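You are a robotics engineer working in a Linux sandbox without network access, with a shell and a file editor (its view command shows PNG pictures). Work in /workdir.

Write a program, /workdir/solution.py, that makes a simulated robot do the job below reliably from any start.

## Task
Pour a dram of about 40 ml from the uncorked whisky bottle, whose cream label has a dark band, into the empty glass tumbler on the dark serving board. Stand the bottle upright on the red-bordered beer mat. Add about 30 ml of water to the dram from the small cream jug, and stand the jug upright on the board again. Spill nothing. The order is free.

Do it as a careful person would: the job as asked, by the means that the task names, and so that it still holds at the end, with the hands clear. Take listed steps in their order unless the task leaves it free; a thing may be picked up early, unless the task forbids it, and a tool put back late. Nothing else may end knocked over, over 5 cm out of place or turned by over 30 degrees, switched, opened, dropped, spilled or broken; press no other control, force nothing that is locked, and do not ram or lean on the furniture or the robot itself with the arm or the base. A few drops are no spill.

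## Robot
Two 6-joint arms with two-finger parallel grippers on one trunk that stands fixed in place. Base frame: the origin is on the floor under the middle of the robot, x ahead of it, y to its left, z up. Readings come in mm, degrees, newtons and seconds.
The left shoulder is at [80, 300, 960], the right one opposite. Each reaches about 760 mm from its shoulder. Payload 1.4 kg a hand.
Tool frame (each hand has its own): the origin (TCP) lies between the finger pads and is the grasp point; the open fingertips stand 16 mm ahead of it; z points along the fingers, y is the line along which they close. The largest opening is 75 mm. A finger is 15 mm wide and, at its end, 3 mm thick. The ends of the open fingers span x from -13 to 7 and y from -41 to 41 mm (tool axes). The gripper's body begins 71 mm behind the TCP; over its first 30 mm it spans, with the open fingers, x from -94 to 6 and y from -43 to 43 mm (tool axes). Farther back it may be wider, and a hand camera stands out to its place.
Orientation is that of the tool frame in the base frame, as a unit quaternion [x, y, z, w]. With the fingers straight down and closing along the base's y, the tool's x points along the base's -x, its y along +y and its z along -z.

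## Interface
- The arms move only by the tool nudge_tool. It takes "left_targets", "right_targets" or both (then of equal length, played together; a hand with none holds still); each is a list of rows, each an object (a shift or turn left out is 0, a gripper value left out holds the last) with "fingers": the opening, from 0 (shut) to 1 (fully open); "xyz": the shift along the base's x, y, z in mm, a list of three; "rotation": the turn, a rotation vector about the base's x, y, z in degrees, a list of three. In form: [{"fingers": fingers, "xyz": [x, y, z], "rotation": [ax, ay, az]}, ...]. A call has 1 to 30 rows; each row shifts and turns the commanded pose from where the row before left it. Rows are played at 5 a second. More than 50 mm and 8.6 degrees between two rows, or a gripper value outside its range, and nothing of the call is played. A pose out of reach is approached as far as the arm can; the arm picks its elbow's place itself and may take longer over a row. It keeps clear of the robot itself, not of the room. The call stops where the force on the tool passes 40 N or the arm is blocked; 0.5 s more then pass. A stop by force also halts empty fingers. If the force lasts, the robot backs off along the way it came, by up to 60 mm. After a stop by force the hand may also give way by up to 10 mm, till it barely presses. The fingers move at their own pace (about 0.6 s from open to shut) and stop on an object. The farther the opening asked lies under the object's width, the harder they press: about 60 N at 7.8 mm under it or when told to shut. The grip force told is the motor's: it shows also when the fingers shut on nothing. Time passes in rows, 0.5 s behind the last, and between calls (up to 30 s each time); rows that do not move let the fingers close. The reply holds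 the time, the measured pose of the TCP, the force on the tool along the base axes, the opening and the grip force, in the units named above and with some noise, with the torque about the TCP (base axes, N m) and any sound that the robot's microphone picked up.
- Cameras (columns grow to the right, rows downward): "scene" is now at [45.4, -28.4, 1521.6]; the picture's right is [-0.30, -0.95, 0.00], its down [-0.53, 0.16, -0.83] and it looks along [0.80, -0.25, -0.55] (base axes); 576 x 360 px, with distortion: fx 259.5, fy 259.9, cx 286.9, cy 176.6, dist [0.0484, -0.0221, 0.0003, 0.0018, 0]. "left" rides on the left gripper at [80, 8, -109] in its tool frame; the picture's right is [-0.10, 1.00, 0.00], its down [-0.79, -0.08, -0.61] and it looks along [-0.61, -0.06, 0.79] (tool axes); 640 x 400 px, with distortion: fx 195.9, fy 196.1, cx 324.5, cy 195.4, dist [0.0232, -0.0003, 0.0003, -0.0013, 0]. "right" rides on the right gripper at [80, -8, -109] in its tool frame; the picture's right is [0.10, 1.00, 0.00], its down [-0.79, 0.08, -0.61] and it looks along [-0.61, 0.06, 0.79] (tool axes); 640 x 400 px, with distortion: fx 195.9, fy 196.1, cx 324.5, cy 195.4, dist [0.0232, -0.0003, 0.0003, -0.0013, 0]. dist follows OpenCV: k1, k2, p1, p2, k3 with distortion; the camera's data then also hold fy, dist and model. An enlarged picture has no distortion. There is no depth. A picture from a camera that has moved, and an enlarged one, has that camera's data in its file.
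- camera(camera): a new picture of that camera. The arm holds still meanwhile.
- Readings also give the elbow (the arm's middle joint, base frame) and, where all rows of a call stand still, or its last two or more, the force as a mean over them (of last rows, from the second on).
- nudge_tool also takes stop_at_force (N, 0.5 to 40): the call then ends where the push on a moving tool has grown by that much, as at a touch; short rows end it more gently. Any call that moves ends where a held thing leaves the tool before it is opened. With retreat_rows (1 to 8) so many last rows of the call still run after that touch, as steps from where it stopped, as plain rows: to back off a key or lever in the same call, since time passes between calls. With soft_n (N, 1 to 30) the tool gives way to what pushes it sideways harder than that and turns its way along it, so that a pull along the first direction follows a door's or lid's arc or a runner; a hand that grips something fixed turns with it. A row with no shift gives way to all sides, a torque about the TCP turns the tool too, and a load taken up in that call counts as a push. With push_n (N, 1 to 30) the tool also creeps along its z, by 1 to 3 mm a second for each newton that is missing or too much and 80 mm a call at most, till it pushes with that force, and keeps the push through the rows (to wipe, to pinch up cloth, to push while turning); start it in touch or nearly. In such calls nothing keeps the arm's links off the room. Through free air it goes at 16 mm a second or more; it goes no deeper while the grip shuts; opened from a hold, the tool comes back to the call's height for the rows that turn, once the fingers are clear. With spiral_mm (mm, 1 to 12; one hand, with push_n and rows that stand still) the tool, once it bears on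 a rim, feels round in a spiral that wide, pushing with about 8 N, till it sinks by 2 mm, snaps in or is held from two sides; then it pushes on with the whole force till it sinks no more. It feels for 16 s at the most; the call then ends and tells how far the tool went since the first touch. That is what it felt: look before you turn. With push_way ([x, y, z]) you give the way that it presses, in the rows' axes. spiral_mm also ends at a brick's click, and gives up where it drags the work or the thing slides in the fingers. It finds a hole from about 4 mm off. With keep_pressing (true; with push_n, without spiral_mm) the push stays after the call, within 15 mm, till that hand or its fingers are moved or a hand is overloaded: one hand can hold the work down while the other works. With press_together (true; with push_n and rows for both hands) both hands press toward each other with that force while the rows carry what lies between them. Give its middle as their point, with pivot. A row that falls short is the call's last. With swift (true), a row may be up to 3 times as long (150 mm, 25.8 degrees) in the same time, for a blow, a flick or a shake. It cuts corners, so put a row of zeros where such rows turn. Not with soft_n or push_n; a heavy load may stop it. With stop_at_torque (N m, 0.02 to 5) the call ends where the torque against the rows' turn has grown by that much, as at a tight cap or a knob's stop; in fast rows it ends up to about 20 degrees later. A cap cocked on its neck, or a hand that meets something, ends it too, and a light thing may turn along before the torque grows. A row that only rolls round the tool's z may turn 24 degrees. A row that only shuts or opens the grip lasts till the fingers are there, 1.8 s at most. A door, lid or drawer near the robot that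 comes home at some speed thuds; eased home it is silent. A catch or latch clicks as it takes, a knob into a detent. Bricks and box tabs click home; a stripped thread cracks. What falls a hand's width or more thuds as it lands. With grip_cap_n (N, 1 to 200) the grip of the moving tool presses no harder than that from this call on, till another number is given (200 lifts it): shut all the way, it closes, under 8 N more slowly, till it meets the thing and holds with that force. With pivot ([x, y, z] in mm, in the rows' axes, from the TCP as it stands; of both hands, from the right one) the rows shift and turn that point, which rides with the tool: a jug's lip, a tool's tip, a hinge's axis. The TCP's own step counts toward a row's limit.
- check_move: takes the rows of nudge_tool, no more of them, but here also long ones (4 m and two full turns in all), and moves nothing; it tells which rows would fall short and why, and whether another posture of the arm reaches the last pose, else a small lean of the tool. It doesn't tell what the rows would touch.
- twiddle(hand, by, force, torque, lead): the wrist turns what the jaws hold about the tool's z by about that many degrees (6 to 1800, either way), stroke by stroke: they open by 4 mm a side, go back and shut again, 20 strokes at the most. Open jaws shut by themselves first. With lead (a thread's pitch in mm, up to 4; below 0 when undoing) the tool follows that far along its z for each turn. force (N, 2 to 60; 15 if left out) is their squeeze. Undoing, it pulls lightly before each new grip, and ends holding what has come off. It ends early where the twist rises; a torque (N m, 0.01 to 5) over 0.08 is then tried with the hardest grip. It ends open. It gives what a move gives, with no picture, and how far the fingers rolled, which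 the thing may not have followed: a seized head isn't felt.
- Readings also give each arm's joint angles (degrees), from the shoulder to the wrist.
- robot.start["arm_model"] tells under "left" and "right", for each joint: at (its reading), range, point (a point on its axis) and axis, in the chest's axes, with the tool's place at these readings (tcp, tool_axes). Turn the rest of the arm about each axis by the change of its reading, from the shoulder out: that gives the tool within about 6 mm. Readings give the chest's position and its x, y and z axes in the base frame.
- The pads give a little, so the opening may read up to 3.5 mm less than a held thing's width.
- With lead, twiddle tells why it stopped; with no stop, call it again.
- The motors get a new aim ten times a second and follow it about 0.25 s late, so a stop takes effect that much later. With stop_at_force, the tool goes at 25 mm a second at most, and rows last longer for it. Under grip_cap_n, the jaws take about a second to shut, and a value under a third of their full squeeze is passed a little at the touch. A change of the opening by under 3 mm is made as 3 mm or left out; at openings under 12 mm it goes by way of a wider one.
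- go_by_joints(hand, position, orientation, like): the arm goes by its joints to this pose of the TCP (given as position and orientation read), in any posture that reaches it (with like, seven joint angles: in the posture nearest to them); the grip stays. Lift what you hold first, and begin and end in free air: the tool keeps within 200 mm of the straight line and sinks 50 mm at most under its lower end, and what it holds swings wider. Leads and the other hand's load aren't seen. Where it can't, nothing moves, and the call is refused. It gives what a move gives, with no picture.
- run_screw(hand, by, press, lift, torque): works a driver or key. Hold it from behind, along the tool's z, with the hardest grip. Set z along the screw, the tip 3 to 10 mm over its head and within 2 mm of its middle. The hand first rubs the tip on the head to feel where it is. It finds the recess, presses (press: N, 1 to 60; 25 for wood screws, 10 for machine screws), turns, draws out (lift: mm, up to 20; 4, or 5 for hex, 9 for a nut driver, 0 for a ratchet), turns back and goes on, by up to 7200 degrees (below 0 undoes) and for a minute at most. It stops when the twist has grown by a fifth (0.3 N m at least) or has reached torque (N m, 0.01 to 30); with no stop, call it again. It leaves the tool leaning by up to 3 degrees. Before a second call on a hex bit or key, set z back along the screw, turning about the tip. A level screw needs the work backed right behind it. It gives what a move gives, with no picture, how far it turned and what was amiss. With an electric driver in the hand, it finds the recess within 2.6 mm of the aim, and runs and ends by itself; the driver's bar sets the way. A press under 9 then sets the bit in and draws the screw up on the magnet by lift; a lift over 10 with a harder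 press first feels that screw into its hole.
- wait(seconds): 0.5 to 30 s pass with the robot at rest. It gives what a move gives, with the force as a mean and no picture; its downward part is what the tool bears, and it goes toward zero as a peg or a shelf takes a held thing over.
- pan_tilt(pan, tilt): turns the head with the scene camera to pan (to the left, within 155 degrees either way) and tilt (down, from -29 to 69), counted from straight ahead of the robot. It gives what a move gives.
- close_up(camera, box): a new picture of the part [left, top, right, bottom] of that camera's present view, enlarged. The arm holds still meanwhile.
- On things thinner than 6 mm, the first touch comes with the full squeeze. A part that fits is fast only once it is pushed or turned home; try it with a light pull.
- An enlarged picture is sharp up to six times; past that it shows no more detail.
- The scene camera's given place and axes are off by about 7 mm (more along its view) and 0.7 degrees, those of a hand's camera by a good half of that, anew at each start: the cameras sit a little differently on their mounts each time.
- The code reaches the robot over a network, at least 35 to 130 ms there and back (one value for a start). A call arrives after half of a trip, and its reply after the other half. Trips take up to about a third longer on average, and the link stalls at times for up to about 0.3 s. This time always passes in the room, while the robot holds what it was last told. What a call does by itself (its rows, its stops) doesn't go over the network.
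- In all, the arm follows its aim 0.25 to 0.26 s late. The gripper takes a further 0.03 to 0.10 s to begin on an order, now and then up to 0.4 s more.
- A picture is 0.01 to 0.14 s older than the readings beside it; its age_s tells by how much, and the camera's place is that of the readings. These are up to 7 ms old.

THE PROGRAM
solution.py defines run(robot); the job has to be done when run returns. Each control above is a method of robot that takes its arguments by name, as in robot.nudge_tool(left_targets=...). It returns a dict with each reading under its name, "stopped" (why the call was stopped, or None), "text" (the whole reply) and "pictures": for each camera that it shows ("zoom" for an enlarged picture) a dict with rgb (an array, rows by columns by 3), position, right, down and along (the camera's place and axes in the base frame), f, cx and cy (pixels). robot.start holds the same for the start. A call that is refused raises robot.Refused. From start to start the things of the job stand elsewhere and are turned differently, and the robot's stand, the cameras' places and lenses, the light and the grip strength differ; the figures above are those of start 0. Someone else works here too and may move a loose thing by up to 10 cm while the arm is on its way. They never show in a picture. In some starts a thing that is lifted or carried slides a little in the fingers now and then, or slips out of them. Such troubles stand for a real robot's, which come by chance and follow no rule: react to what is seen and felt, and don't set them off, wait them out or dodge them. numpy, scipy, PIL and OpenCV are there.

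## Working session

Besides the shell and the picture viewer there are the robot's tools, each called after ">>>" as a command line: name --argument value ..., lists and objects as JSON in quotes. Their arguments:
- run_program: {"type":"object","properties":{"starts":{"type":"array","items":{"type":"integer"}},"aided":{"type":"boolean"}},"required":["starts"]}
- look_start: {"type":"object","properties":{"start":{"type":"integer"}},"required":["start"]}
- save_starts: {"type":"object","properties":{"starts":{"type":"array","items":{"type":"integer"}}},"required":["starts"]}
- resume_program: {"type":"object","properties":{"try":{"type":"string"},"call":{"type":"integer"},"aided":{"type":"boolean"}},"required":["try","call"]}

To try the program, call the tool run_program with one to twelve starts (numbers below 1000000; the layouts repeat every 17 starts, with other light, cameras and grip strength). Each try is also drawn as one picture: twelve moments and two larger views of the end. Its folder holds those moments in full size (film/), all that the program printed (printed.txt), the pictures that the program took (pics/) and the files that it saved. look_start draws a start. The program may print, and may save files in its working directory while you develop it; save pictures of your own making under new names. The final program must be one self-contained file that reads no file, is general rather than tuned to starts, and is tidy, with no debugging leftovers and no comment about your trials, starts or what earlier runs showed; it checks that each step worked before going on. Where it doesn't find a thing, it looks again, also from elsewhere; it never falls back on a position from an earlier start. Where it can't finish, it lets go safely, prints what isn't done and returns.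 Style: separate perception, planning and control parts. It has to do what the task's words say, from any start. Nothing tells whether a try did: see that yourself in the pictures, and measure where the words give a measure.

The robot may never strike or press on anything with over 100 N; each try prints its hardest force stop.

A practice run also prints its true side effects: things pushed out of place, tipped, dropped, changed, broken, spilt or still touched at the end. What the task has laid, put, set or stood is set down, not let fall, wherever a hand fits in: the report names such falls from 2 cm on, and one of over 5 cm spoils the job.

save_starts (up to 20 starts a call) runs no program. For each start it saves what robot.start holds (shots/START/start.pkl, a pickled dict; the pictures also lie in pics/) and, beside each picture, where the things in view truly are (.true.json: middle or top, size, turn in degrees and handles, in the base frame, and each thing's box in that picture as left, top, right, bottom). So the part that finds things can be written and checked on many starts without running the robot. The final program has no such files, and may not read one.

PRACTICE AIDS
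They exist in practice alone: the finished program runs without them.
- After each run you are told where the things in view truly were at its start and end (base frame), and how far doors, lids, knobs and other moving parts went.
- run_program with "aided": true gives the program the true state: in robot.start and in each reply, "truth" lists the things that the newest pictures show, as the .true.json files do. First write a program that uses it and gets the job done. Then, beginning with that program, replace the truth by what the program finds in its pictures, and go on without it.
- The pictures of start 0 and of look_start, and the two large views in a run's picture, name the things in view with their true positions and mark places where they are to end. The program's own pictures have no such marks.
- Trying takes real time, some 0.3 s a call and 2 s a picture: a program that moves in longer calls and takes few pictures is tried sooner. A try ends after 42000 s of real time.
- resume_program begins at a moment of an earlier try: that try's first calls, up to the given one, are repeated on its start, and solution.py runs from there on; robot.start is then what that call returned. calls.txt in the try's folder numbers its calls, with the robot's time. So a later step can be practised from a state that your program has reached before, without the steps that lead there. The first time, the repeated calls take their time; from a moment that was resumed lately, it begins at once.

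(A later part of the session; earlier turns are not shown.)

```bash
cd /workdir; for d in runs/024_*; do echo == $d; grep -E " (tilt|calm) " $d/trace.txt | awk '{ if ($3=="tilt") printf "t%.1f/%.1f ", $4,$6; else printf "[%.1f] ", $4 } END {print ""}'; done
```

```text
== runs/024_start204
[0.0] t74.0/74.1 t68.0/68.3 [0.0] t80.0/80.0 t74.0/74.3 [0.0] t82.2/82.2 t76.2/76.5 [0.0] t84.3/84.1 t78.3/78.7 [0.0] t86.5/86.3 t80.5/80.8 [0.0] t88.6/88.8 t82.6/82.7 [0.0] t90.8/90.8 t84.8/85.1 [0.0] t92.9/93.1 t86.9/87.0 [0.0] t95.3/95.1 t89.3/89.4 [8.1] t97.8/97.7 t91.8/92.1 [31.0] t98.8/99.1 t92.8/93.3 [43.3] t68.0/68.1 [43.1] [43.1] t39.8/39.5 t33.8/33.9 [43.1] t49.2/48.9 t43.2/43.1 [45.2] t55.9/55.5 t49.9/49.8 [66.2] t57.5/57.4 t51.5/51.5 [76.0] t30.0/30.0 
== runs/024_start206
[0.0] t74.0/73.5 t68.0/68.5 [0.0] t80.0/80.6 t74.0/73.5 [0.0] t82.2/82.6 t76.2/76.3 [0.0] t84.3/84.8 t78.3/77.9 [0.0] t86.5/87.4 t80.5/79.9 [0.0] t88.6/89.3 t82.6/82.5 [0.0] t90.8/91.3 t84.8/84.4 [0.0] t92.9/93.6 t86.9/86.7 [0.0] t95.3/96.1 t89.3/88.9 [14.9] t97.0/98.0 t91.0/90.3 [35.3] t97.5/97.9 t91.5/91.1 [43.8] t68.0/68.4 [44.5] [44.5] t39.8/39.9 t33.8/34.3 [44.5] t49.2/49.2 t43.2/43.3 [45.2] t56.2/56.2 t50.2/50.5 [50.9] t61.9/61.6 t55.9/56.3 [69.5] t63.1/63.1 t57.1/57.5 [77.5] t30.0/30.2 
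== runs/024_start208
[0.0] t74.0/73.6 t68.0/68.5 [0.0] t80.0/80.3 t74.0/74.1 [0.0] t82.2/82.3 t76.2/76.3 [0.0] t84.3/84.2 t78.3/78.3 [0.0] t86.5/86.8 t80.5/80.5 [0.0] t88.6/88.2 t82.6/82.6 [0.0] t90.8/90.8 t84.8/84.7 [0.0] t92.9/92.9 t86.9/87.1 [0.0] t95.3/95.5 t89.3/89.6 [0.0] t98.7/99.1 t92.7/92.9 [28.9] t100.0/99.9 t94.0/94.3 [38.1] t68.0/68.2 [40.2] [40.2] t39.8/39.7 t33.8/33.9 [40.2] t49.2/49.2 t43.2/43.4 [40.2] t56.4/56.1 t50.4/50.5 [45.7] t62.3/62.1 t56.3/56.6 [66.7] t63.1/62.9 t57.1/57.4 [72.4] t30.0/30.1 
== runs/024_start209
[0.0] t74.0/73.8 t68.0/68.0 [0.0] t80.0/79.8 t74.0/74.0 [0.0] t82.2/82.3 t76.2/76.0 [0.0] t84.3/84.2 t78.3/78.3 [0.0] t86.5/86.5 t80.5/80.3 [0.0] t88.6/88.8 t82.6/82.9 [0.0] t90.8/90.7 t84.8/84.7 [0.0] t92.9/93.0 t86.9/87.0 [0.0] t95.3/95.4 t89.3/89.7 [7.9] t97.8/97.8 t91.8/92.1 [25.6] t99.5/99.7 t93.5/93.5 [37.9] t68.0/68.1 [37.4] [37.4] t39.8/39.7 t33.8/33.9 [37.4] t49.2/49.2 t43.2/43.4 [37.4] t56.4/56.1 t50.4/50.6 [45.9] t61.6/61.3 t55.6/56.1 [65.2] t30.0/30.1 
== runs/024_start210
[0.0] t74.0/73.9 t68.0/68.6 [0.0] t80.0/79.9 t74.0/73.8 [0.0] t82.2/82.4 t76.2/76.2 [0.0] t84.3/84.5 t78.3/78.5 [0.0] t86.5/86.9 t80.5/80.8 [0.0] t88.6/88.5 t82.6/82.7 [0.0] t90.8/91.0 t84.8/84.9 [0.0] t92.9/93.4 t86.9/86.8 [0.0] t95.3/95.5 t89.3/89.6 [9.1] t97.7/98.2 t91.7/91.6 [29.4] t98.9/99.0 t92.9/92.6 [39.5] t68.0/68.1 [38.1] [38.1] t39.8/39.6 t33.8/33.9 [38.1] t49.2/49.1 t43.2/43.2 [38.1] t56.4/56.1 t50.4/50.6 [42.6] t62.5/62.4 t56.5/56.9 [65.7] t30.0/30.1 
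== runs/024_start211
[0.0] t74.0/73.5 t68.0/68.2 [0.0] t80.0/79.7 t74.0/74.4 [0.0] t82.2/82.0 t76.2/76.4 [0.0] t84.3/84.1 t78.3/78.4 [0.0] t86.5/86.4 t80.5/80.7 [0.0] t88.6/88.9 t82.6/82.9 [0.0] t90.8/90.7 t84.8/85.1 [0.0] t92.9/93.1 t86.9/87.1 [0.0] t95.3/95.3 t89.3/90.0 [12.6] t97.3/97.1 t91.3/91.5 [33.1] t98.1/98.0 t92.1/92.6 [45.2] t68.0/68.1 [44.5] [44.5] t39.8/39.8 t33.8/33.9 [43.8] t49.4/49.6 t43.4/43.9 [43.8] t56.7/56.8 t50.7/51.1 [60.2] t60.2/60.4 t54.2/54.6 [76.8] t30.0/30.1 
== runs/024_start212
[0.0] t74.0/74.3 t68.0/68.5 [0.0] t80.0/80.4 t74.0/74.2 [0.0] t82.2/82.3 t76.2/76.4 [0.0] t84.3/84.4 t78.3/78.5 [0.0] t86.5/86.6 t80.5/80.6 [0.0] t88.6/88.5 t82.6/82.9 [0.0] t90.8/90.9 t84.8/84.8 [0.0] t92.9/93.0 t86.9/87.0 [0.0] t95.3/95.8 t89.3/89.6 [17.7] t96.8/97.0 t90.8/91.0 [34.6] t97.3/97.3 t91.3/91.6 [43.1] t68.0/68.0 [43.8] [43.8] t39.8/39.7 t33.8/33.8 [43.8] t49.2/48.9 t43.2/43.2 [43.5] t56.5/56.5 t50.5/50.6 [44.5] t63.5/63.1 t57.5/57.6 [60.0] t66.9/67.1 t60.9/61.2 [77.5] t30.0/30.2 
== runs/024_start214
[0.0] t74.0/74.0 t68.0/68.3 [0.0] t80.0/80.1 t74.0/74.3 [0.0] t82.2/82.1 t76.2/76.3 [0.0] t84.3/84.5 t78.3/78.5 [0.0] t86.5/86.4 t80.5/80.6 [0.0] t88.6/88.7 t82.6/82.8 [0.0] t90.8/90.8 t84.8/85.4 [0.0] t92.9/93.0 t86.9/86.9 [0.0] t95.3/95.5 t89.3/89.7 [0.0] t98.7/98.8 t92.7/93.2 [30.1] t99.8/100.0 t93.8/94.4 [40.9] t68.0/68.2 [41.6] [41.6] t39.8/39.3 t33.8/34.3 [41.6] t49.2/48.6 t43.2/43.6 [41.6] t56.4/55.9 t50.4/50.4 [41.6] t63.6/63.1 t57.6/58.1 [53.3] t68.2/67.5 t62.2/62.4 [70.3] t30.0/30.1 
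== runs/024_start215
[0.0] t74.0/73.8 t68.0/68.2 [0.0] t80.0/80.4 t74.0/74.2 [0.0] t82.2/82.3 t76.2/76.4 [0.0] t84.3/84.5 t78.3/78.4 [0.0] t86.5/86.3 t80.5/80.4 [0.0] t88.6/88.7 t82.6/82.8 [0.0] t90.8/91.0 t84.8/84.9 [0.0] t92.9/93.1 t86.9/86.7 [0.0] t95.3/95.2 t89.3/89.6 [9.1] t97.7/98.0 t91.7/92.1 [33.9] t98.4/98.4 t92.4/92.5 [43.8] t68.0/68.3 [44.5] [44.5] t39.8/39.8 t33.8/33.6 [43.8] t49.4/49.4 t43.4/43.2 [43.8] t56.7/57.4 t50.7/51.3 [63.5] t59.4/60.2 t53.4/54.0 [75.3] t30.0/29.8 
== runs/024_start217
[0.0] t74.0/73.8 t68.0/68.4 [0.0] t80.0/80.1 t74.0/74.2 [0.0] t82.2/82.2 t76.2/76.3 [0.0] t84.3/84.2 t78.3/78.6 [0.0] t86.5/86.3 t80.5/80.5 [0.0] t88.6/88.5 t82.6/82.9 [0.0] t90.8/90.8 t84.8/85.0 [0.0] t92.9/93.3 t86.9/87.1 [0.0] t95.3/95.2 t89.3/89.7 [8.4] t97.8/97.8 t91.8/92.1 [30.3] t98.9/99.0 t92.9/93.2 [43.1] t68.0/68.0 [41.6] [41.6] t39.8/39.7 t33.8/34.3 [41.2] t49.3/48.8 t43.3/43.6 [41.2] t56.6/56.5 t50.6/51.0 [42.4] t63.7/63.6 t57.7/57.8 [67.4] t64.7/64.6 t58.7/58.9 [73.9] t30.0/30.1 
== runs/024_start218
[0.0] t74.0/73.7 t68.0/68.6 [0.0] t80.0/79.6 t74.0/74.2 [0.0] t82.2/82.1 t76.2/76.7 [0.0] t84.3/84.4 t78.3/78.6 [0.0] t86.5/86.4 t80.5/80.5 [0.0] t88.6/88.8 t82.6/82.6 [0.0] t90.8/91.0 t84.8/85.2 [0.0] t92.9/93.0 t86.9/87.1 [0.0] t95.3/95.3 t89.3/89.3 [10.7] t97.5/97.7 t91.5/91.9 [28.4] t98.8/98.8 t92.8/92.6 [38.8] t68.0/68.2 [38.8] [38.8] t39.8/39.7 t33.8/34.0 [39.5] t49.0/49.0 t43.0/43.2 [39.5] t56.1/56.0 t50.1/50.2 [45.9] t61.6/61.4 t55.6/55.9 [66.0] t62.2/62.3 t56.2/56.5 [72.4] t30.0/30.2 
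== runs/024_start220
[0.0] t74.0/74.2 t68.0/68.5 [0.0] t80.0/80.1 t74.0/74.5 [0.0] t82.2/82.2 t76.2/76.4 [0.0] t84.3/84.1 t78.3/78.8 [0.0] t86.5/86.4 t80.5/80.6 [0.0] t88.6/88.9 t82.6/83.0 [0.0] t90.8/90.7 t84.8/85.2 [0.0] t92.9/92.9 t86.9/87.0 [0.0] t95.3/95.4 t89.3/89.6 [7.5] t97.9/98.1 t91.9/92.1 [26.6] t99.4/99.5 t93.4/93.8 [40.2] t68.0/68.3 [39.5] [39.5] t39.8/39.5 t33.8/33.8 [39.5] t49.2/49.4 t43.2/43.3 [40.2] t56.2/56.3 t50.2/50.5 [54.5] t59.8/59.8 t53.8/54.2 [70.3] t30.0/29.9 
```

```bash
cd /workdir && grep -E " (take|stand|TROUBLE|pour|>) " runs/024_start218/trace.txt | cut -c1-170 | head -70; cat src/e_plan.py
```

```text
  0    0.0 > look_round
 10   10.4 take bottle left [ 662.1  145.2 1040.7] h-14 p4 d -90  dt 0.70
 10   10.4 > pick_up
 21   29.4 > grip
 29   36.5 pour (np.float64(264.0), 0, array([42.8, 19.6, 16.3, 14.4, 14.1, 13.7, 13.3])) [ 536.8  -66.3 1064.2] h18 p22 dt 0.18
 29   36.5 > pour
165  170.8 > put_away
165  170.8 stand [723.4 295.1 905. ] y-100 l0.0 dt 0.01
165  170.8 > stand
172  178.8 > set_down
175  187.0 > release
178  192.7 > look_round
185  197.2 take jug right [ 628.2 -156.4  998.4] h-29 p20 d 122 MOVE [ 636.8 -165.3  931. ] y79 l0.0 dt 18.11
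185  197.2 > pick_up
200  238.3 > grip
207  243.8 > stand
214  250.5 > set_down
218  259.3 > release
221  264.6 > look_round
228  269.3 take jug right [ 634.3 -162.4 1001.6] h40 p40 d 43 MOVE [ 636.7 -165.3  931. ] y43 l0.0 dt 15.88
228  269.3 > pick_up
242  306.7 > grip
249  312.3 > stand
254  317.3 > set_down
257  324.9 > release
260  330.2 > look_round
267  334.8 take tumbler right [ 708.6  -18.4 1000.3] h24 p20 d -0 MOVE [617.8 -62.1 931. ] y24 l0.0 dt 14.22
267  334.8 > pick_up
285  377.0 > grip
297  389.2 > stand
302  393.5 > set_down
306  402.2 > release
309  407.5 > look_round
316  412.2 take jug right [ 637.7 -167.4  998.4] h19 p20 d 29  dt 1.85
316  412.2 > pick_up
327  431.4 > grip
335  437.9 pour (np.float64(108.0), -26, array([70.2, 51. , 40. , 31.3, 24.6, 19.3, 14.8])) [ 474.9   35.3 1068.7] h-36 p22 dt 0.21
335  437.9 > pour
426  526.4 > put_away
426  526.4 stand [ 668.5 -162.5  931. ] y43 l0.0 dt 0.38
426  526.4 > stand
432  534.0 > set_down
435  541.8 > release
438  547.1 > look_round
445  551.6 > put_away
445  551.6 > pick_up
460  573.5 > grip
469  581.6 TROUBLE put_away/plan_stand there is no free way to stand the tumbler
469  581.6 > look_round
477  590.8 > put_away
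477  590.8 TROUBLE put_away/plan_stand there is no free way to stand the tumbler
477  590.8 > look_round
483  590.8 > put_away
483  590.8 TROUBLE put_away/plan_stand there is no free way to stand the tumbler
483  590.8 > look_round
489  590.8 > put_away
489  590.8 TROUBLE put_away/plan_stand there is no free way to stand the tumbler
489  590.8 > look_round
495  590.8 > put_away
495  590.8 TROUBLE put_away/plan_stand there is no free way to stand the tumbler
495  590.8 > look_round
501  590.8 > put_away
501  590.8 TROUBLE put_away/plan_stand there is no free way to stand the tumbler
501  590.8 > look_round
507  590.8 > put_away
507  590.8 TROUBLE put_away/plan_stand there is no free way to stand the tumbler
507  590.8 > look_round
513  590.8 > put_away
513  590.8 TROUBLE put_away/plan_stand there is no free way to stand the tumbler
513  590.8 > look_round
# ======================================================================================
# Planning
# ======================================================================================

OTHER = {"left": "right", "right": "left"}
OPEN = 75.0
STAND_OFF = 85.0        # from where a hand goes in to grip
LIFT = 25.0             # how far a vessel is raised before it is carried off
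LEEWAY = 38.0           # how far from its place the tumbler may be left
YAW_STEP = 7.2          # between the grips, and between the stands, that are tried
REGRIP_COST = 0.8
ARM_ROOM = np.array([0, 0, 0, 10.0])    # added to the balls of one arm when the other moves


def grips_of(swings, holds, depth):
    """Poses of a vessel in the hand: its lip's bearing from the hand's, and (pitch, height)."""
    return np.array([inverse(hand_pose(height * UP, -swing, pitch) @ pose(depth * UP))
                     for swing in swings for pitch, height in holds])


@dataclass(frozen=True, eq=False)
class Vessel:
    name: str
    sides: tuple                # the hands that may take it
    grips: np.ndarray
    width: tuple                # the openings that a good grip can have
    weight: float               # a first guess, in newtons
    lip: tuple = None
    lip_short: float = 0.0      # how far before the tumbler's middle the lip is held
    rim_gap: float = 0.0        # that is kept from the tumbler
    tilts: tuple = None         # from one at which nothing runs out yet
    outflow: tuple = None       # the most that can have run out by each of these tilts
    skews: tuple = (0,)         # how far beside its lip's own way it may be tilted


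WHISKY = Vessel("bottle", ("left",), grips_of([-90], [(4, 138)], 4), width=(58, 68), weight=5.5,
                lip=(11, 0, 274), lip_short=13, rim_gap=10,
                tilts=(68, 80, 94, 97, 101, 108), outflow=(0, 80, 340, 385, 420, 450))
WATER = Vessel("jug", ("right", "left"),
               grips_of(YAW_STEP * np.r_[-6:7, 17:34:2],
                        [(20, 66), (30, 67), (40, 68), (50, 69)], -4),
               width=(56, 70), weight=3.0, lip=(32, 0, 86), lip_short=9, rim_gap=9,
               tilts=(30, 48, 66, 78), outflow=(0, 55, 130, 175),
               skews=(0, -10, 10, -18, 18, -26, 26))
GLASS = Vessel("tumbler", ("left", "right"), grips_of([0], [(20, 70), (28, 64)], 2),
               width=(62, 71), weight=2.5)
VESSELS = {vessel.name: vessel for vessel in (WHISKY, WATER, GLASS)}


def shortfall(value, least, ample):
    """A cost that is 0 from ample on, rises steeply towards least and is endless below that."""
    spare = np.clip((value - least) / (ample - least), 0, 1)
    return np.where(value < least, np.inf, 0.5 * (1 - spare) ** 2 / (spare + 0.15))


def posture_cost(hand, poses):
    joints = hand.joints_for(poses)
    stretch = shortfall(joints[..., 2] - JOINT_RANGE[0, 2], 5, 24)
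    return shortfall(joint_room(joints), 2, 20) + stretch + (joints[..., 4] / 150) ** 2


def backed_off(at, distance):
    return at @ pose(np.multiply.outer(distance, -UP))


def least(options):
    return min(cost for cost, _ in options)


def cheapest(options, what):
    """Of (cost, option) pairs, the option that costs least."""
    cost, option = min(options, key=itemgetter(0), default=(np.inf, None))
    if not np.isfinite(cost):
        raise Trouble(f"there is no free way to {what}")
    return option


class Pour:
    """A way of tilting a vessel with its lip over the tumbler, as low as it may be."""

    def __init__(self, vessel, grip, skew, heading, raised):
        self.vessel, self.grip = vessel, grip
        self.skew, self.heading, self.raised = skew, heading, raised
        self.tilts = np.linspace(vessel.tilts[0], vessel.tilts[-1], 25)
        gripper = moved_balls(inverse(grip), gripper_balls(np.mean(vessel.width)))
        balls = np.vstack([vessel_balls(vessel.name), gripper])
        balls = moved_balls(self._tilted(self.tilts), balls)
        outside = np.maximum(length(balls[..., :2]) - KINDS["tumbler"].radius, 0)
        room = (balls[..., 3] + vessel.rim_gap) ** 2 - outside ** 2
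        over_board = balls[..., 3] + vessel.rim_gap - KINDS["tumbler"].height
        lowest = np.where(room > 0, np.sqrt(np.abs(room)), over_board)
        self.heights = (lowest - balls[..., 2]).max(1)
        fingers = Obstacles(balls=[balls[0, -len(gripper):]])
        self.finger_gap = fingers.distance(np.array([-vessel.lip_short, 0, 0]))

    def _tilted(self, tilt):
        lip = pose((-self.vessel.lip_short, 0, 0), tipping(tilt))
        return lip @ standing(np.negative(self.vessel.lip), self.skew)

    def hold(self, tumbler, tilt, grip=None):
        """The hand's pose at this tilt, with the planned grip or another."""
        height = KINDS["tumbler"].height + self.raised + np.interp(tilt, self.tilts, self.heights)
        return (standing(place_of(tumbler), self.heading)
                @ shifted(self._tilted(tilt), np.multiply.outer(height, UP))
                @ inverse(self.grip if grip is None else grip))


def best_pour(world, hand, vessel, grip, tumbler):
    """The cost of the best pour with this grip, and that pour."""
    if vessel is WATER and grip[2, 0] < 0:
        return np.inf, None     # a spout that points at the hand would pour over the fingers
    obstacles = world.obstacles("left", "right", "tumbler", vessel.name)
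    headings, options = np.arange(0, 360, 6.0), [(np.inf, None)]
    for skew in vessel.skews:
        pours = Pour(vessel, grip, skew, headings[:, None], 0.0)
        poses = pours.hold(tumbler, pours.tilts[::6])
        postures = ((posture_cost(hand, poses) * (1, 1, 1, 1, 0.3)).max(1) + (skew / 50) ** 2
                    + shortfall(pours.finger_gap, 11, 24))
        able = postures < least(options)
        if not able.any():
            continue
        balls = hand.balls(poses[able], np.mean(vessel.width), vessel.name, grip)
        for raised in (0, 10, 20):
            room = obstacles.clearance(balls + (0, 0, raised, 0)).min(1)
            costs = (postures[able] + shortfall(room, 2, 30)
                     + ((pours.heights[8:].mean() + raised) / 50) ** 2)
            options.append((costs.min(), (skew, headings[able][costs.argmin()], raised)))
    cost, way = min(options, key=itemgetter(0))
    return cost, Pour(vessel, grip, *way) if np.isfinite(cost) else None


def pour_costs(world, vessel, tumbler):
    """The cost of pouring and of watching that, for each hand and grip."""
    costs = np.full((len(vessel.sides), len(vessel.grips)), np.inf)
    later = world.supposing(tumbler=tumbler, jug=None)
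    for row, side in zip(costs, vessel.sides):
        pours = [(*best_pour(world, world.hands[side], vessel, vessel.grips[g], tumbler), g)
                 for g in np.flatnonzero(np.isfinite(grip_costs(vessel)))]
        watching = {}       # alike for all pours to one side
        for cost, pour, g in sorted(pours, key=itemgetter(0)):
            if pour:
                way = pour.heading < 180
                if way not in watching:
                    watching[way] = best_watch(later, side, pour)[0]
                row[g] = cost + watching[way]
    return costs


def hold_costs(world, hand, name, stands, grips):
    """For each pose of a standing vessel and each grip, the cost of going in or out."""
    holds = (stands[:, None] @ inverse(grips)).reshape(-1, 4, 4)
    _, first, same = np.unique(holds[:, :3, 2:].round(2), True, True, axis=0)
    poses = backed_off(holds[first, None], np.linspace(0, STAND_OFF, 4))
    costs = np.maximum(posture_cost(hand, poses).max(-1),
                       posture_cost(hand, shifted(holds[first], LIFT * UP)))
    able = np.isfinite(costs)
    room = world.obstacles("left", "right", name).clearance(hand.balls(poses[able], OPEN))
    costs[able] += shortfall(room.min(-1), 1, 20)
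    return costs[same].reshape(len(stands), len(grips))


@cache
def grip_costs(vessel):
    """How near the fingers come to a handle or a spout in each grip."""
    ears = Obstacles(balls=[handle_and_spout()] if vessel is WATER else [])
    ways = backed_off(inverse(vessel.grips)[:, None], np.linspace(0, STAND_OFF, 18))
    return shortfall(ears.clearance(moved_balls(ways, gripper_balls(OPEN))).min(1), 1, 10)


def room_for(world, shift):
    """Balls on the hand and the tumbler at both ends of a shift, if there is one."""
    if shift is None:
        return None
    holds = np.array([shift.at, shift.move_to]) @ inverse(shift.grip)
    ways = backed_off(holds[:, None], np.array([0, STAND_OFF]))
    return world.hands[shift.side].balls(ways, OPEN, "tumbler", shift.grip).reshape(-1, 4)


def stand_costs(world, name, stands, kept_free=None):
    """How near a vessel would stand to other things, or to balls of room that is kept free."""
    neighbours = world.obstacles("left", "right", "furniture", name)
    if kept_free is not None:
        neighbours.balls.append(kept_free)
    return shortfall(neighbours.clearance(moved_balls(stands, vessel_balls(name))), 1, 30)


def stands_at(places, yaw=0.0, step=YAW_STEP):
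    return standing(np.reshape(places, (-1, 1, 3)), yaw + np.arange(0, 360, step)).reshape(-1, 4, 4)


def mat_stands(world):
    """Poses in which to stand the bottle: in the mat's middle, or a little nearer."""
    middle = carry(world.pose_of("mat"), MAT_SIZE[2] * UP)
    return stands_at([middle, middle - (8, 0, 0)], -100)


def board_stands(world, first=None):
    """Poses in which to stand the jug on the board, beginning with first if that is one."""
    places = grid_on(world.pose_of("board"), (-58, 40), (-128, 129), BOARD_Z, 32)
    stands = stands_at(places)
    on_board = first is not None and place_of(first)[2] > BOARD_Z - 1
    return np.vstack([first[None], stands]) if on_board else stands


@dataclass
class Take:
    vessel: Vessel
    side: str
    at: np.ndarray              # the vessel's pose; a round one is counted as turned to suit
    grip: np.ndarray
    move_to: np.ndarray = None  # where to stand it, if it is not taken for pouring


def take_costs(world, vessel, stands):
    """The cost of taking or standing a vessel, for each hand, pose and grip."""
    return grip_costs(vessel) + np.array([
        hold_costs(world, world.hands[side], vessel.name, stands, vessel.grips)
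        for side in vessel.sides])


def ways_round(vessel, at):
    """The poses that a standing vessel may be counted to have."""
    return at[None] if vessel is WATER else stands_at(place_of(at), step=4.0)


def best_take(world, vessel, onward=0.0):
    """The cost of taking a vessel where it stands, given each hand's and grip's onward cost."""
    stands = ways_round(vessel, world.pose_of(vessel.name))
    costs = take_costs(world, vessel, stands) + onward
    h, s, g = np.unravel_index(costs.argmin(), costs.shape)
    return costs.min(), Take(vessel, vessel.sides[h], stands[s], vessel.grips[g])


def best_shift(world, there):
    """The cost of moving the tumbler there without turning it, and how to take it."""
    here, there = (ways_round(GLASS, at) for at in (world.pose_of("tumbler"), there))
    costs = take_costs(world, GLASS, here) + take_costs(world, GLASS, there)
    h, s, g = np.unravel_index(costs.argmin(), costs.shape)
    return (costs.min() + REGRIP_COST + stand_costs(world, "tumbler", there[s]),
            Take(GLASS, GLASS.sides[h], here[s], GLASS.grips[g], there[s]))


def best_turn(world, pouring, kept_free, later=None):
    """The cost of standing the jug anew till it can be taken to pour, now or in a later world."""
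    at, stands = world.pose_of("jug"), board_stands(world)
    crowding = stand_costs(world, "jug", stands, kept_free)
    if crowding.min() > 0.2:
        return np.inf, None
    stands, crowding = stands[crowding <= 0.2], crowding[crowding <= 0.2]
    there = take_costs(world, WATER, stands)
    onward = ((take_costs(later, WATER, stands) if later else there) + pouring).min((0, 2))
    for _ in range(3):
        standing_it = there + (crowding + onward + REGRIP_COST)[:, None]
        onward = np.minimum(onward, (there + standing_it.min(1, keepdims=True)).min((0, 2)))
    costs = take_costs(world, WATER, at[None]) + standing_it
    moves = length(gap(at, stands))
    costs += np.where(moves < 12, np.inf, moves / 2000)[:, None]
    h, s, g = np.unravel_index(costs.argmin(), costs.shape)
    return costs.min(), Take(WATER, WATER.sides[h], at, WATER.grips[g], stands[s])


def nearer_stands(world):
    """Poses on the front half of the board, or close by, to which the tumbler may be moved."""
    board, edge = world.pose_of("board"), np.multiply(BOARD_SIZE, (0.5, 0.5, 1)) - (42, 42, 0)
    close = place_of(world.pose_of("tumbler")) + (LEEWAY - 5) * compass(np.arange(120, 241, 30.0))
    close = carry(board, np.clip(carry(inverse(board), close), -edge, edge))
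    return pose([*close, *grid_on(board, (-edge[0], 5), (-edge[1], edge[1]), BOARD_Z, 35)])


def plan_serving(world, vessel):
    """What to take next: the vessel to pour from it, or what has to stand otherwise first."""
    tumbler = world.pose_of("tumbler")
    cleared = world.supposing(jug=None) if vessel is WATER else world
    prospects = [(0.0, 0, None)]
    for stand in nearer_stands(world):
        trips = 1 if length(gap(tumbler, stand)[:3]) < LEEWAY else 2
        cost, shift = best_shift(cleared, stand)
        prospects.append((trips * cost, trips, shift))
    options = [(np.inf, None)]
    for shifting, trips, shift in sorted(prospects, key=itemgetter(0)):
        if shifting + 0.5 >= least(options):
            break
        stand = shift.move_to if shift else tumbler
        pouring = pour_costs(world, vessel, stand)[:, None]
        later = world.supposing(tumbler=stand)
        cost, take = best_take(later, vessel, pouring)
        first, take = best_shift(world, stand) if shift else (0.0, take)
        options.append((trips * first + cost, take))
        hope = shifting + (pouring + grip_costs(vessel)).min() + REGRIP_COST + 0.2
        if vessel is WATER and hope < least(options):
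            cost, take = best_turn(world, pouring, room_for(world, shift), shift and later)
            options.append((shifting + cost, take))
    return cheapest(options, f"bring the {vessel.name} to the tumbler")


def plan_return(world, vessel, stands):
    """How to take a vessel that is only to be stood elsewhere."""
    option = best_shift(world, stands[0]) if vessel is GLASS else best_take(world, vessel)
    return cheapest([option], f"put the {vessel.name} away")


def plan_stand(world, hand, stands, kept_free=None):
    """In which of these poses to stand what a hand holds; the first is the likeliest."""
    costs = (hold_costs(world, hand, hand.held, stands, hand.grip[None])[:, 0]
             + stand_costs(world, hand.held, stands, kept_free)
             + length(gap(stands[0], stands)) / 500)
    return cheapest(zip(costs, stands), f"stand the {hand.held}")


def best_watch(world, side, pour):
    """The cost of the best pose from which the other hand sees the level, and that pose."""
    worker, hand = world.hands[side], world.hands[OTHER[side]]
    tumbler = place_of(world.pose_of("tumbler"))
    around, distance, rise, swerve = np.transpose(list(product(
        range(90, 271, 6), (260, 310, 360), (14, 18), (-20, 0, 20))))
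    eyes = tumbler + 25 * UP + distance[:, None] * (compass(around)
                                                    + np.outer(np.tan(np.radians(rise)), UP))
    poses = hand_pose(eyes, around + 180 + swerve, 8 + rise) @ pose(-place_of(hand.mount))
    costs = ((distance / 800) ** 2 + (swerve / 100) ** 2 + (rise / 30) ** 2 - 0.3
             + sum(length(eyes - poor) < 90 for poor in world.poor_views)
             + posture_cost(hand, poses) + shortfall(place_of(poses)[:, 0], 280, 360))
    name, width = pour.vessel.name, np.mean(pour.vessel.width)
    pouring = worker.balls(pour.hold(pose(tumbler), pour.tilts[::6]), width, name, pour.grip)
    obstacles = world.obstacles("left", "right", name)
    screens = world.obstacles("left", "right", name, "tumbler", "furniture")
    screens.balls.append(pouring.reshape(-1, 4))
    obstacles.balls.append(np.vstack([*pouring, worker.balls(worker.pose)]) + ARM_ROOM)
    able = np.isfinite(costs)
    costs[able] += shortfall(obstacles.clearance(hand.balls(poses[able])), 12, 60)
    wall = tumbler + np.vstack([ring(27, z, step=15)[:, :3] for z in (10, 42)])
    options = [(np.inf, None)]
    for cost, at in sorted(zip(costs, poses), key=itemgetter(0)):
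        if cost < least(options):
            sight = screens.sight_gap(place_of(at @ hand.mount), wall).min()
            options.append((cost + shortfall(sight, 2, 25), at))
    return min(options, key=itemgetter(0))


def plan_pour(world, hand):
    """The pour for what a hand holds, and the pose to watch it from; None for what can't be."""
    pour = best_pour(world, hand, VESSELS[hand.held], hand.grip, world.pose_of("tumbler"))[1]
    return pour, best_watch(world, hand.side, pour)[1] if pour else None


def plan_view(world):
    """How to take the jug out of the way, if it would hide the level of the whisky."""
    left, right = world.hands["left"], world.hands["right"]
    tumbler = world.pose_of("tumbler")
    pour = best_pour(world, left, WHISKY, WHISKY.grips[0], tumbler)[1]
    if not pour or "jug" not in world.things or best_watch(world, "left", pour)[0] < 1.2:
        return None
    at = best_watch(world.supposing(jug=None), "left", pour)[1]
    if at is None:
        return None
    sight = np.linspace(carry(tumbler, 20 * UP), place_of(at @ right.mount), 12)
    return best_turn(world, 0.0, np.c_[sight, np.full(12, 35)])[1]


def detours(start, goal):
    """Lists of corners to try between two poses: plain ones first, then ones at random."""
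    for rise, front in product((None, 0, 40, 80, 130), (2000, 500, 420, 350)):
        corners = np.array([start, goal])
        corners[:, 0, 3] = np.minimum(corners[:, 0, 3], front)
        if rise is not None:
            corners[:, 2, 3] = corners[:, 2, 3].max() + rise
        yield from (corners, corners[1:], corners[:1])
    random = np.random.default_rng(1)
    for steps in random.uniform((-170, -110, 0, 0, 0, -25), (40, 110, 130, 0, 0, 25), (900, 2, 6)):
        yield [nudged(end, step, place_of(end)) for end, step in zip((start, goal), steps)]


def plan_route(world, side, goal):
    """Corner poses of a free way to the goal."""
    hand, other = world.hands[side], world.hands[OTHER[side]]
    start, obstacles = hand.pose, world.obstacles("left", "right", hand.held)
    obstacles.balls.append(other.balls(other.pose) + ARM_ROOM)
    ends = np.array([start, goal])
    room_at_ends = obstacles.clearance(hand.balls(ends))
    least_joint_room = min(5, joint_room(hand.joints_for(ends)).min() - 1)
    options = [(np.inf, None)]
    for tried, corners in enumerate(detours(start, goal)):
        if tried >= 60 and least(options) < 0.5 + tried / 1000:
            break
        route = [start, *corners, goal]
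        poses = np.vstack([line(a, b, 20, 8) for a, b in zip(route, route[1:])])
        if joint_room(hand.joints_for(poses)).min() >= least_joint_room:
            from_ends = length(place_of(poses)[:, None] - place_of(ends))
            wanted = np.minimum((room_at_ends + 0.3 * from_ends).min(1), 35)
            spare = (obstacles.clearance(hand.balls(poses)) - wanted) / np.maximum(wanted, 10)
            options.append((shortfall(spare.min(), -0.65, 0) + len(poses) / 100, route[1:]))
    return cheapest(options, f"move the {side} hand")


def lookout_pose(hand):
    """A pose from which a hand's camera sees the counter from another side."""
    return hand_pose((380, 130 * np.sign(hand.chain.root[1]), 1130), 0, 50)


def park_pose(hand):
    """A pose out of the head camera's view, with any load upright."""
    side = np.sign(hand.chain.root[1])
    if not hand.held:
        return hand_pose((300, 360 * side, 1080), -20 * side, 55)
    heading = bearing(inverse(hand.grip)[:3, 2])
    return standing((410, 400 * side, 1010), 10 * side - heading) @ inverse(hand.grip)
```

```bash
cd /workdir && awk '$1>=445 && $1<=470' runs/024_start218/trace.txt | cut -c1-200 | grep -v "> settle" ; echo; awk '$1>=267 && $1<=306' runs/024_start218/trace.txt | cut -c1-200 | grep -E "fit|follow|locate"
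```

```text
445  551.6 locate right [-0.5 -2.1  1.6  0.3 -0.4 -0.4] err [-0.7 -0.2 -0.5  0.   3.3  2.8  6.7 -4.  -6.1  0.1] w/ None dt 0.29
445  551.6 > put_away
445  551.6 > pick_up
445  551.6 route right [ 553.  -97. 1029.] [ 553.  -97. 1029.] dt 0.15
446  559.8   follow right 13 [ 492.7 -159.9 1042. ] miss [-0.9  2.3 -2.2 -0.   0.1 -0. ] bias [ 0.2 -0.3  0.6 -0.4 -0.3 -0. ] w 0.00 o 74.80
447  559.8 locate right [ 1.4 -5.8 -4.2 -0.9  0.5 -0.1] err [-1.1 -0.2 -0.4  0.7  3.3  1.9  8.8 -5.2 -7.   0.1] w/ None dt 0.37
449  559.8 fit tumbler [-1.1  0.7  0.   0.   0.   0. ] score 0.45 [('r', 0.48, 1.0), ('s', 0.43, 1.0)] dt 0.17
450  562.7   follow right 6 [ 553.3  -97.2 1029.4] miss [ 0.8 -0.4 -0.6 -0.1  0.2  0.3] bias [-0.  -0.1  0.4 -0.2  0.1 -0.2] w 0.00 o 74.80
451  562.7 locate right [-1.3  0.9 -0.3 -0.   0.1  0.3] err [-1.  -0.2 -0.4  0.8  3.5  1.8  8.3 -5.3 -6.8  0.1] w/ None dt 0.30
452  562.7 fit tumbler [-3.6 -0.8  0.   0.   0.   0. ] score 0.39 [('r', 0.39, 1.0)] dt 0.09
453  565.4   follow right 6 [ 583.   -82.  1015.7] miss [-0.6 -1.  -0.4 -0.1 -0.1  0.1] bias [-0.1 -0.3  0.7 -0.5  0.2 -0.3] w 0.00 o 74.80
454  565.4 locate right [-0.1 -0.3  0.2  0.1 -0.2 -0.1] err [-1.1 -0.2 -0.4  0.5  3.5  1.9  7.5 -5.7 -7.2  0.1] w/ None dt 0.27
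455  565.4 fit tumbler [0.2 0.3 0.  0.  0.  0. ] score 0.34 [('r', 0.34, 1.0)] dt 0.10
456  568.5   follow right 8 [ 621.8  -64.6 1000.3] miss [ 1.6  0.2  2.7  0.1 -0.1 -0.2] bias [ 0.  -0.2  0.1 -0.1  0.  -0.1] w 0.00 o 74.80
457  569.9   follow right 2 [ 621.8  -64.6 1000.3] miss [ 0.5  1.   1.2  0.2 -0.1  0.1] bias [-0.  -0.1 -0.2 -0.   0.2 -0. ] w 0.00 o 74.80
458  571.0   follow right 1 [ 621.8  -64.6 1000.3] miss [-0.1 -0.5 -1.6 -0.3 -0.   0. ] bias [-0.  -0.   0.  -0.2  0.2 -0.3] w 0.00 o 74.80
459  572.2   follow right 1 [ 621.8  -64.6 1000.3] miss [-1.4 -0.6 -3.5 -0.1  0.6 -0.2] bias [ 0.  -0.1  0.2  0.1  0.1 -0.1] w 0.00 o 74.80
460  573.5   follow right 2 [ 621.8  -64.6 1000.3] miss [ 0.6  0.1  0.5  0.1 -0.3  0. ] bias [-0.  -0.1  0.3 -0.2  0.1 -0.1] w 0.00 o 74.80
460  573.5 > grip
462  576.7   follow right 6 [ 622.4  -64.3 1006.1] miss [-0.5 -1.6 -4.9 -0.4  0.6 -0.1] bias [-0.  -0.1  0.3 -0.2  0.1 -0.1] w 2.50 o 66.80
463  578.6   follow right 5 [ 622.4  -64.3 1026.1] miss [-0.4  0.1 -7.8 -0.4  0.8  0. ] bias [ 0.   0.4  0.5 -0.1  0.1 -0.1] w 2.50 o 66.80
464  580.2   follow right 3 [ 622.4  -64.3 1026.1] miss [ 2.1  1.1  4.8  0.3 -0.7  0.1] bias [-0.   0.3 -0.1 -0.7  0.1 -0.1] w 2.80 o 66.80
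465  581.6   follow right 2 [ 622.4  -64.3 1026.1] miss [-2.  -0.8 -2.1 -0.2  0.6  0.2] bias [-0.1  0.2  0.1 -0.2  0.3 -0.1] w 2.80 o 66.80
466  581.6 locate right [-0.5  2.4  0.6 -0.  -0.   0.2] err [-0.9 -0.2 -0.4  0.5  3.5  1.9  7.9 -4.8 -6.9  0.1] w/ tumbler dt 0.25
469  581.6 fit tumbler [ 0.6 -0.1  0.8  0.3 -1.4 -5.5] score 0.46 [('s', 0.64, 0.25), ('l', 0.14, 0.23), ('r', 0.48, 0.74)] dt 0.23
469  581.6 fit tumbler [ 0.6 -0.1  0.8  0.3 -1.4 -2. ] score 0.46 [('s', 0.64, 0.25), ('l', 0.14, 0.23), ('r', 0.48, 0.74)] dt 0.11
469  581.6 fit tumbler [ 0.7 -0.1 14.8  0.2 -1.4 -1.6] score 0.46 [('s', 0.64, 0.25), ('l', 0.13, 0.23), ('r', 0.48, 0.74)] dt 0.11
469  581.6 TROUBLE put_away/plan_stand there is no free way to stand the tumbler
469  581.6 > look_round
469  581.6 route right [ 500.  -63. 1079.] [ 414. -401. 1079.] dt 0.26

267  334.8 locate right [ 0.9  0.7  1.3  0.3 -0.4 -0.1] err [-0.9 -0.3  0.2 -0.4  3.4  2.5  8.7 -4.9 -3.2  0.1] w/ None dt 0.30
268  358.9   follow right 20 [ 548.4  -50.9 1029.4] miss [-1.3 -0.7 -1.1 -0.2  0.2  0.1] bias [-0.1 -0.2  0.2  0.1  0.1 -0.1] w 0.00 o 75.00
269  358.9 locate right [-2.2  1.3 -2.  -0.8  0.1  0.5] err [-0.9 -0.1  0.4 -0.3  3.7  1.8  7.4 -3.7 -2.1  0.1] w/ None dt 0.30
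271  358.9 fit tumbler [-2.5  1.8  0.   0.   0.   0. ] score 0.43 [('r', 0.24, 1.0), ('s', 0.66, 0.84)] dt 0.18
272  361.6   follow right 5 [ 635.6  -50.9 1029.4] miss [-0.8  0.8  1.1  0.2 -0.1  0.2] bias [-0.1 -0.4  0.4  0.   0.2 -0.2] w 0.00 o 75.00
273  361.6 locate right [-1.1  1.  -1.9 -0.1  0.1 -0.6] err [-0.7 -0.1  0.4 -0.2  2.9  2.   6.4 -2.5 -2.8  0.1] w/ None dt 0.26
274  361.6 fit tumbler [-1.5 -1.1  0.   0.   0.   0. ] score 0.48 [('r', 0.48, 1.0)] dt 0.09
275  364.4   follow right 7 [ 665.9  -35.  1015.7] miss [ 0.2  0.8  1.5  0.  -0.1 -0.4] bias [-0.  -0.3  0.1  0.2 -0.2 -0. ] w 0.00 o 75.00
276  365.8   follow right 2 [ 665.9  -35.  1015.7] miss [-0.1  1.2  1.5 -0.  -0.1 -0.1] bias [ 0.1 -0.4 -0.2  0.4 -0.4 -0. ] w 0.00 o 75.00
277  367.1   follow right 2 [ 665.9  -35.  1015.7] miss [ 0.6  0.5  1.   0.  -0.2 -0.2] bias [ 0.2 -0.3 -0.3  0.3 -0.6  0. ] w 0.00 o 75.00
278  367.1 locate right [ 0.6  0.1  0.9 -0.1  0.1  0. ] err [-0.7 -0.2  0.5 -0.1  2.9  2.   7.5 -2.3 -2.   0.1] w/ None dt 0.22
279  367.1 fit tumbler [0.2 0.3 0.  0.  0.  0. ] score 0.36 [('r', 0.36, 1.0)] dt 0.09
280  370.2   follow right 8 [ 704.8  -17.5 1000.3] miss [ 0.5 -1.1 -2.8  0.1 -0.2  0.3] bias [-0.  -0.5  0.6 -0.7 -0.2 -0.1] w 0.00 o 75.00
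281  371.5   follow right 2 [ 704.8  -17.5 1000.3] miss [-1.3  1.2 -0.7 -0.1  0.3  0.3] bias [ 0.  -0.5  0.5 -0.3 -0.  -0.1] w 0.00 o 75.00
282  372.9   follow right 2 [ 704.8  -17.5 1000.3] miss [ 1.9 -1.6 -0.8  0.2 -0.1 -0.2] bias [-0.1 -0.3  0.3 -0.5 -0.   0.1] w 0.00 o 75.00
283  374.2   follow right 2 [ 704.8  -17.5 1000.3] miss [-2.2 -0.3 -8.1 -0.7  1.1 -0.1] bias [-0.  -0.1  0.6  0.1 -0.2 -0.1] w 0.00 o 75.00
284  375.6   follow right 2 [ 704.8  -17.5 1000.3] miss [ 2.2 -0.2  4.5  0.3 -0.5 -0.1] bias [-0.1  0.1 -0.3  0.2 -0.2 -0. ] w 0.00 o 75.00
285  377.0   follow right 2 [ 704.8  -17.5 1000.3] miss [-0.   2.2 -2.   0.1 -0.2  0.1] bias [ 0.   0.2  0.  -0.3 -0.2 -0. ] w 0.00 o 75.00
287  380.6   follow right 6 [ 704.6  -15.1 1002.6] miss [-0.5 -0.3  0.7 -0.1  0.3 -0.3] bias [ 0.   0.2  0.  -0.3 -0.2 -0. ] w 2.50 o 66.40
288  382.4   follow right 4 [ 704.6  -15.1 1022.6] miss [-1.2 -0.8  4.1 -0.1 -0.1  0.3] bias [-0.1 -0.2  0.1 -0.1  0.1 -0.2] w 2.50 o 66.40
289  383.7   follow right 2 [ 704.6  -15.1 1022.6] miss [ 0.3  0.7  7.5  0.5 -0.9  0. ] bias [ 0.  -0.6  0.1 -0.5  0.1 -0.1] w 2.58 o 66.40
290  385.1   follow right 2 [ 704.6  -15.1 1022.6] miss [-0.  -0.3  4.8  0.1 -0.4 -0.1] bias [-0.  -0.7 -0.2 -0.3 -0.  -0.1] w 2.58 o 66.40
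291  386.5   follow right 2 [ 704.6  -15.1 1022.6] miss [ 0.4  0.7 -5.7 -0.4  0.4  0.1] bias [ 0.  -0.2 -0.4 -0.2 -0.  -0.3] w 2.58 o 66.40
292  387.8   follow right 2 [ 704.6  -15.1 1022.6] miss [-0.6  1.4 -7.3  0.1  0.5  0.3] bias [ 0.  -0.2  0.6 -0.9  0.2 -0.1] w 2.58 o 66.40
293  389.2   follow right 2 [ 704.6  -15.1 1022.6] miss [-0.5  0.2  1.2 -0.2  0.1 -0.1] bias [ 0.1 -0.1  0.1 -0.4  0.  -0.2] w 2.58 o 66.40
294  389.2 locate right [-1.7 -0.7  0.3 -0.1 -0.  -0.2] err [-0.6 -0.2  0.2  0.2  2.6  2.   6.2 -2.8 -2.8  0.1] w/ tumbler dt 0.21
297  389.2 fit tumbler [-1.1  2.   3.6  0.3 -0.7 -0.4] score 0.59 [('s', 0.73, 0.22), ('l', 0, 0.0), ('r', 0.54, 0.73)] dt 0.16
297  389.2 fit tumbler [-1.1  2.   3.6  0.3 -0.7 -0.6] score 0.59 [('s', 0.73, 0.22), ('l', 0, 0.0), ('r', 0.54, 0.73)] dt 0.09
297  389.2 fit tumbler [-1.   2.  17.6  0.2 -0.8 -1. ] score 0.59 [('s', 0.73, 0.22), ('l', 0, 0.0), ('r', 0.52, 0.74)] dt 0.09
298  393.5   follow right 11 [ 621.3  -60.9 1019.7] miss [ 0.5 -0.9  2.   0.1 -0.3 -0.2] bias [ 0.  -0.3  0.1 -0.5 -0.1 -0.2] w 2.58 o 66.40
299  393.5 locate right [ 2.   0.3  0.2  0.1 -0.3  0.5] err [-0.6 -0.2 -0.   0.1  3.   1.8  8.1 -4.2 -4.6  0.1] w/ tumbler dt 0.26
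302  393.5 fit tumbler [ 2.8  0.7  3.6 -1.2  2.7  5.1] score 0.40 [('s', 0.29, 0.22), ('l', 0.53, 0.21), ('r', 0.39, 0.76)] dt 0.24
302  393.5 fit tumbler [ 0.   0.5 -0.1  0.7  0.1 -0.2] score 0.44 [('s', 0.71, 0.23), ('l', 0.18, 0.24), ('r', 0.44, 0.73)] dt 0.11
302  393.5 fit tumbler [-0.   0.4 14.   0.6  0.1  0. ] score 0.45 [('s', 0.71, 0.23), ('l', 0.18, 0.24), ('r', 0.44, 0.73)] dt 0.11
303  396.5   follow right 5 [ 621.1  -60.6 1002.7] miss [ 0.3 -1.   1.6  0.1  0.  -0.1] bias [-0.  -0.3 -0.1 -0.3 -0.1 -0.1] w 2.58 o 66.40
304  397.9   follow right 2 [ 621.1  -60.6 1002.7] miss [ 0.1 -1.   0.7  0.1 -0.1 -0. ] bias [-0.1 -0.4 -0.  -0.3 -0.  -0.1] w 2.58 o 66.40
305  399.6   follow right 6 [621.1 -60.6 994.7] miss [ 0.2  0.5  0.8  0.1 -0.   0.1] bias [-0.1 -0.4 -0.  -0.3 -0.  -0.1] w 2.58 o 66.40
306  402.2   follow right 8 [621.1 -60.6 993.2] miss [ 0.9  1.3  2.6  0.2 -0.7  0.1] bias [-0.1 -0.1  0.  -0.3 -0.1 -0. ] w 0.00 o 66.40
```

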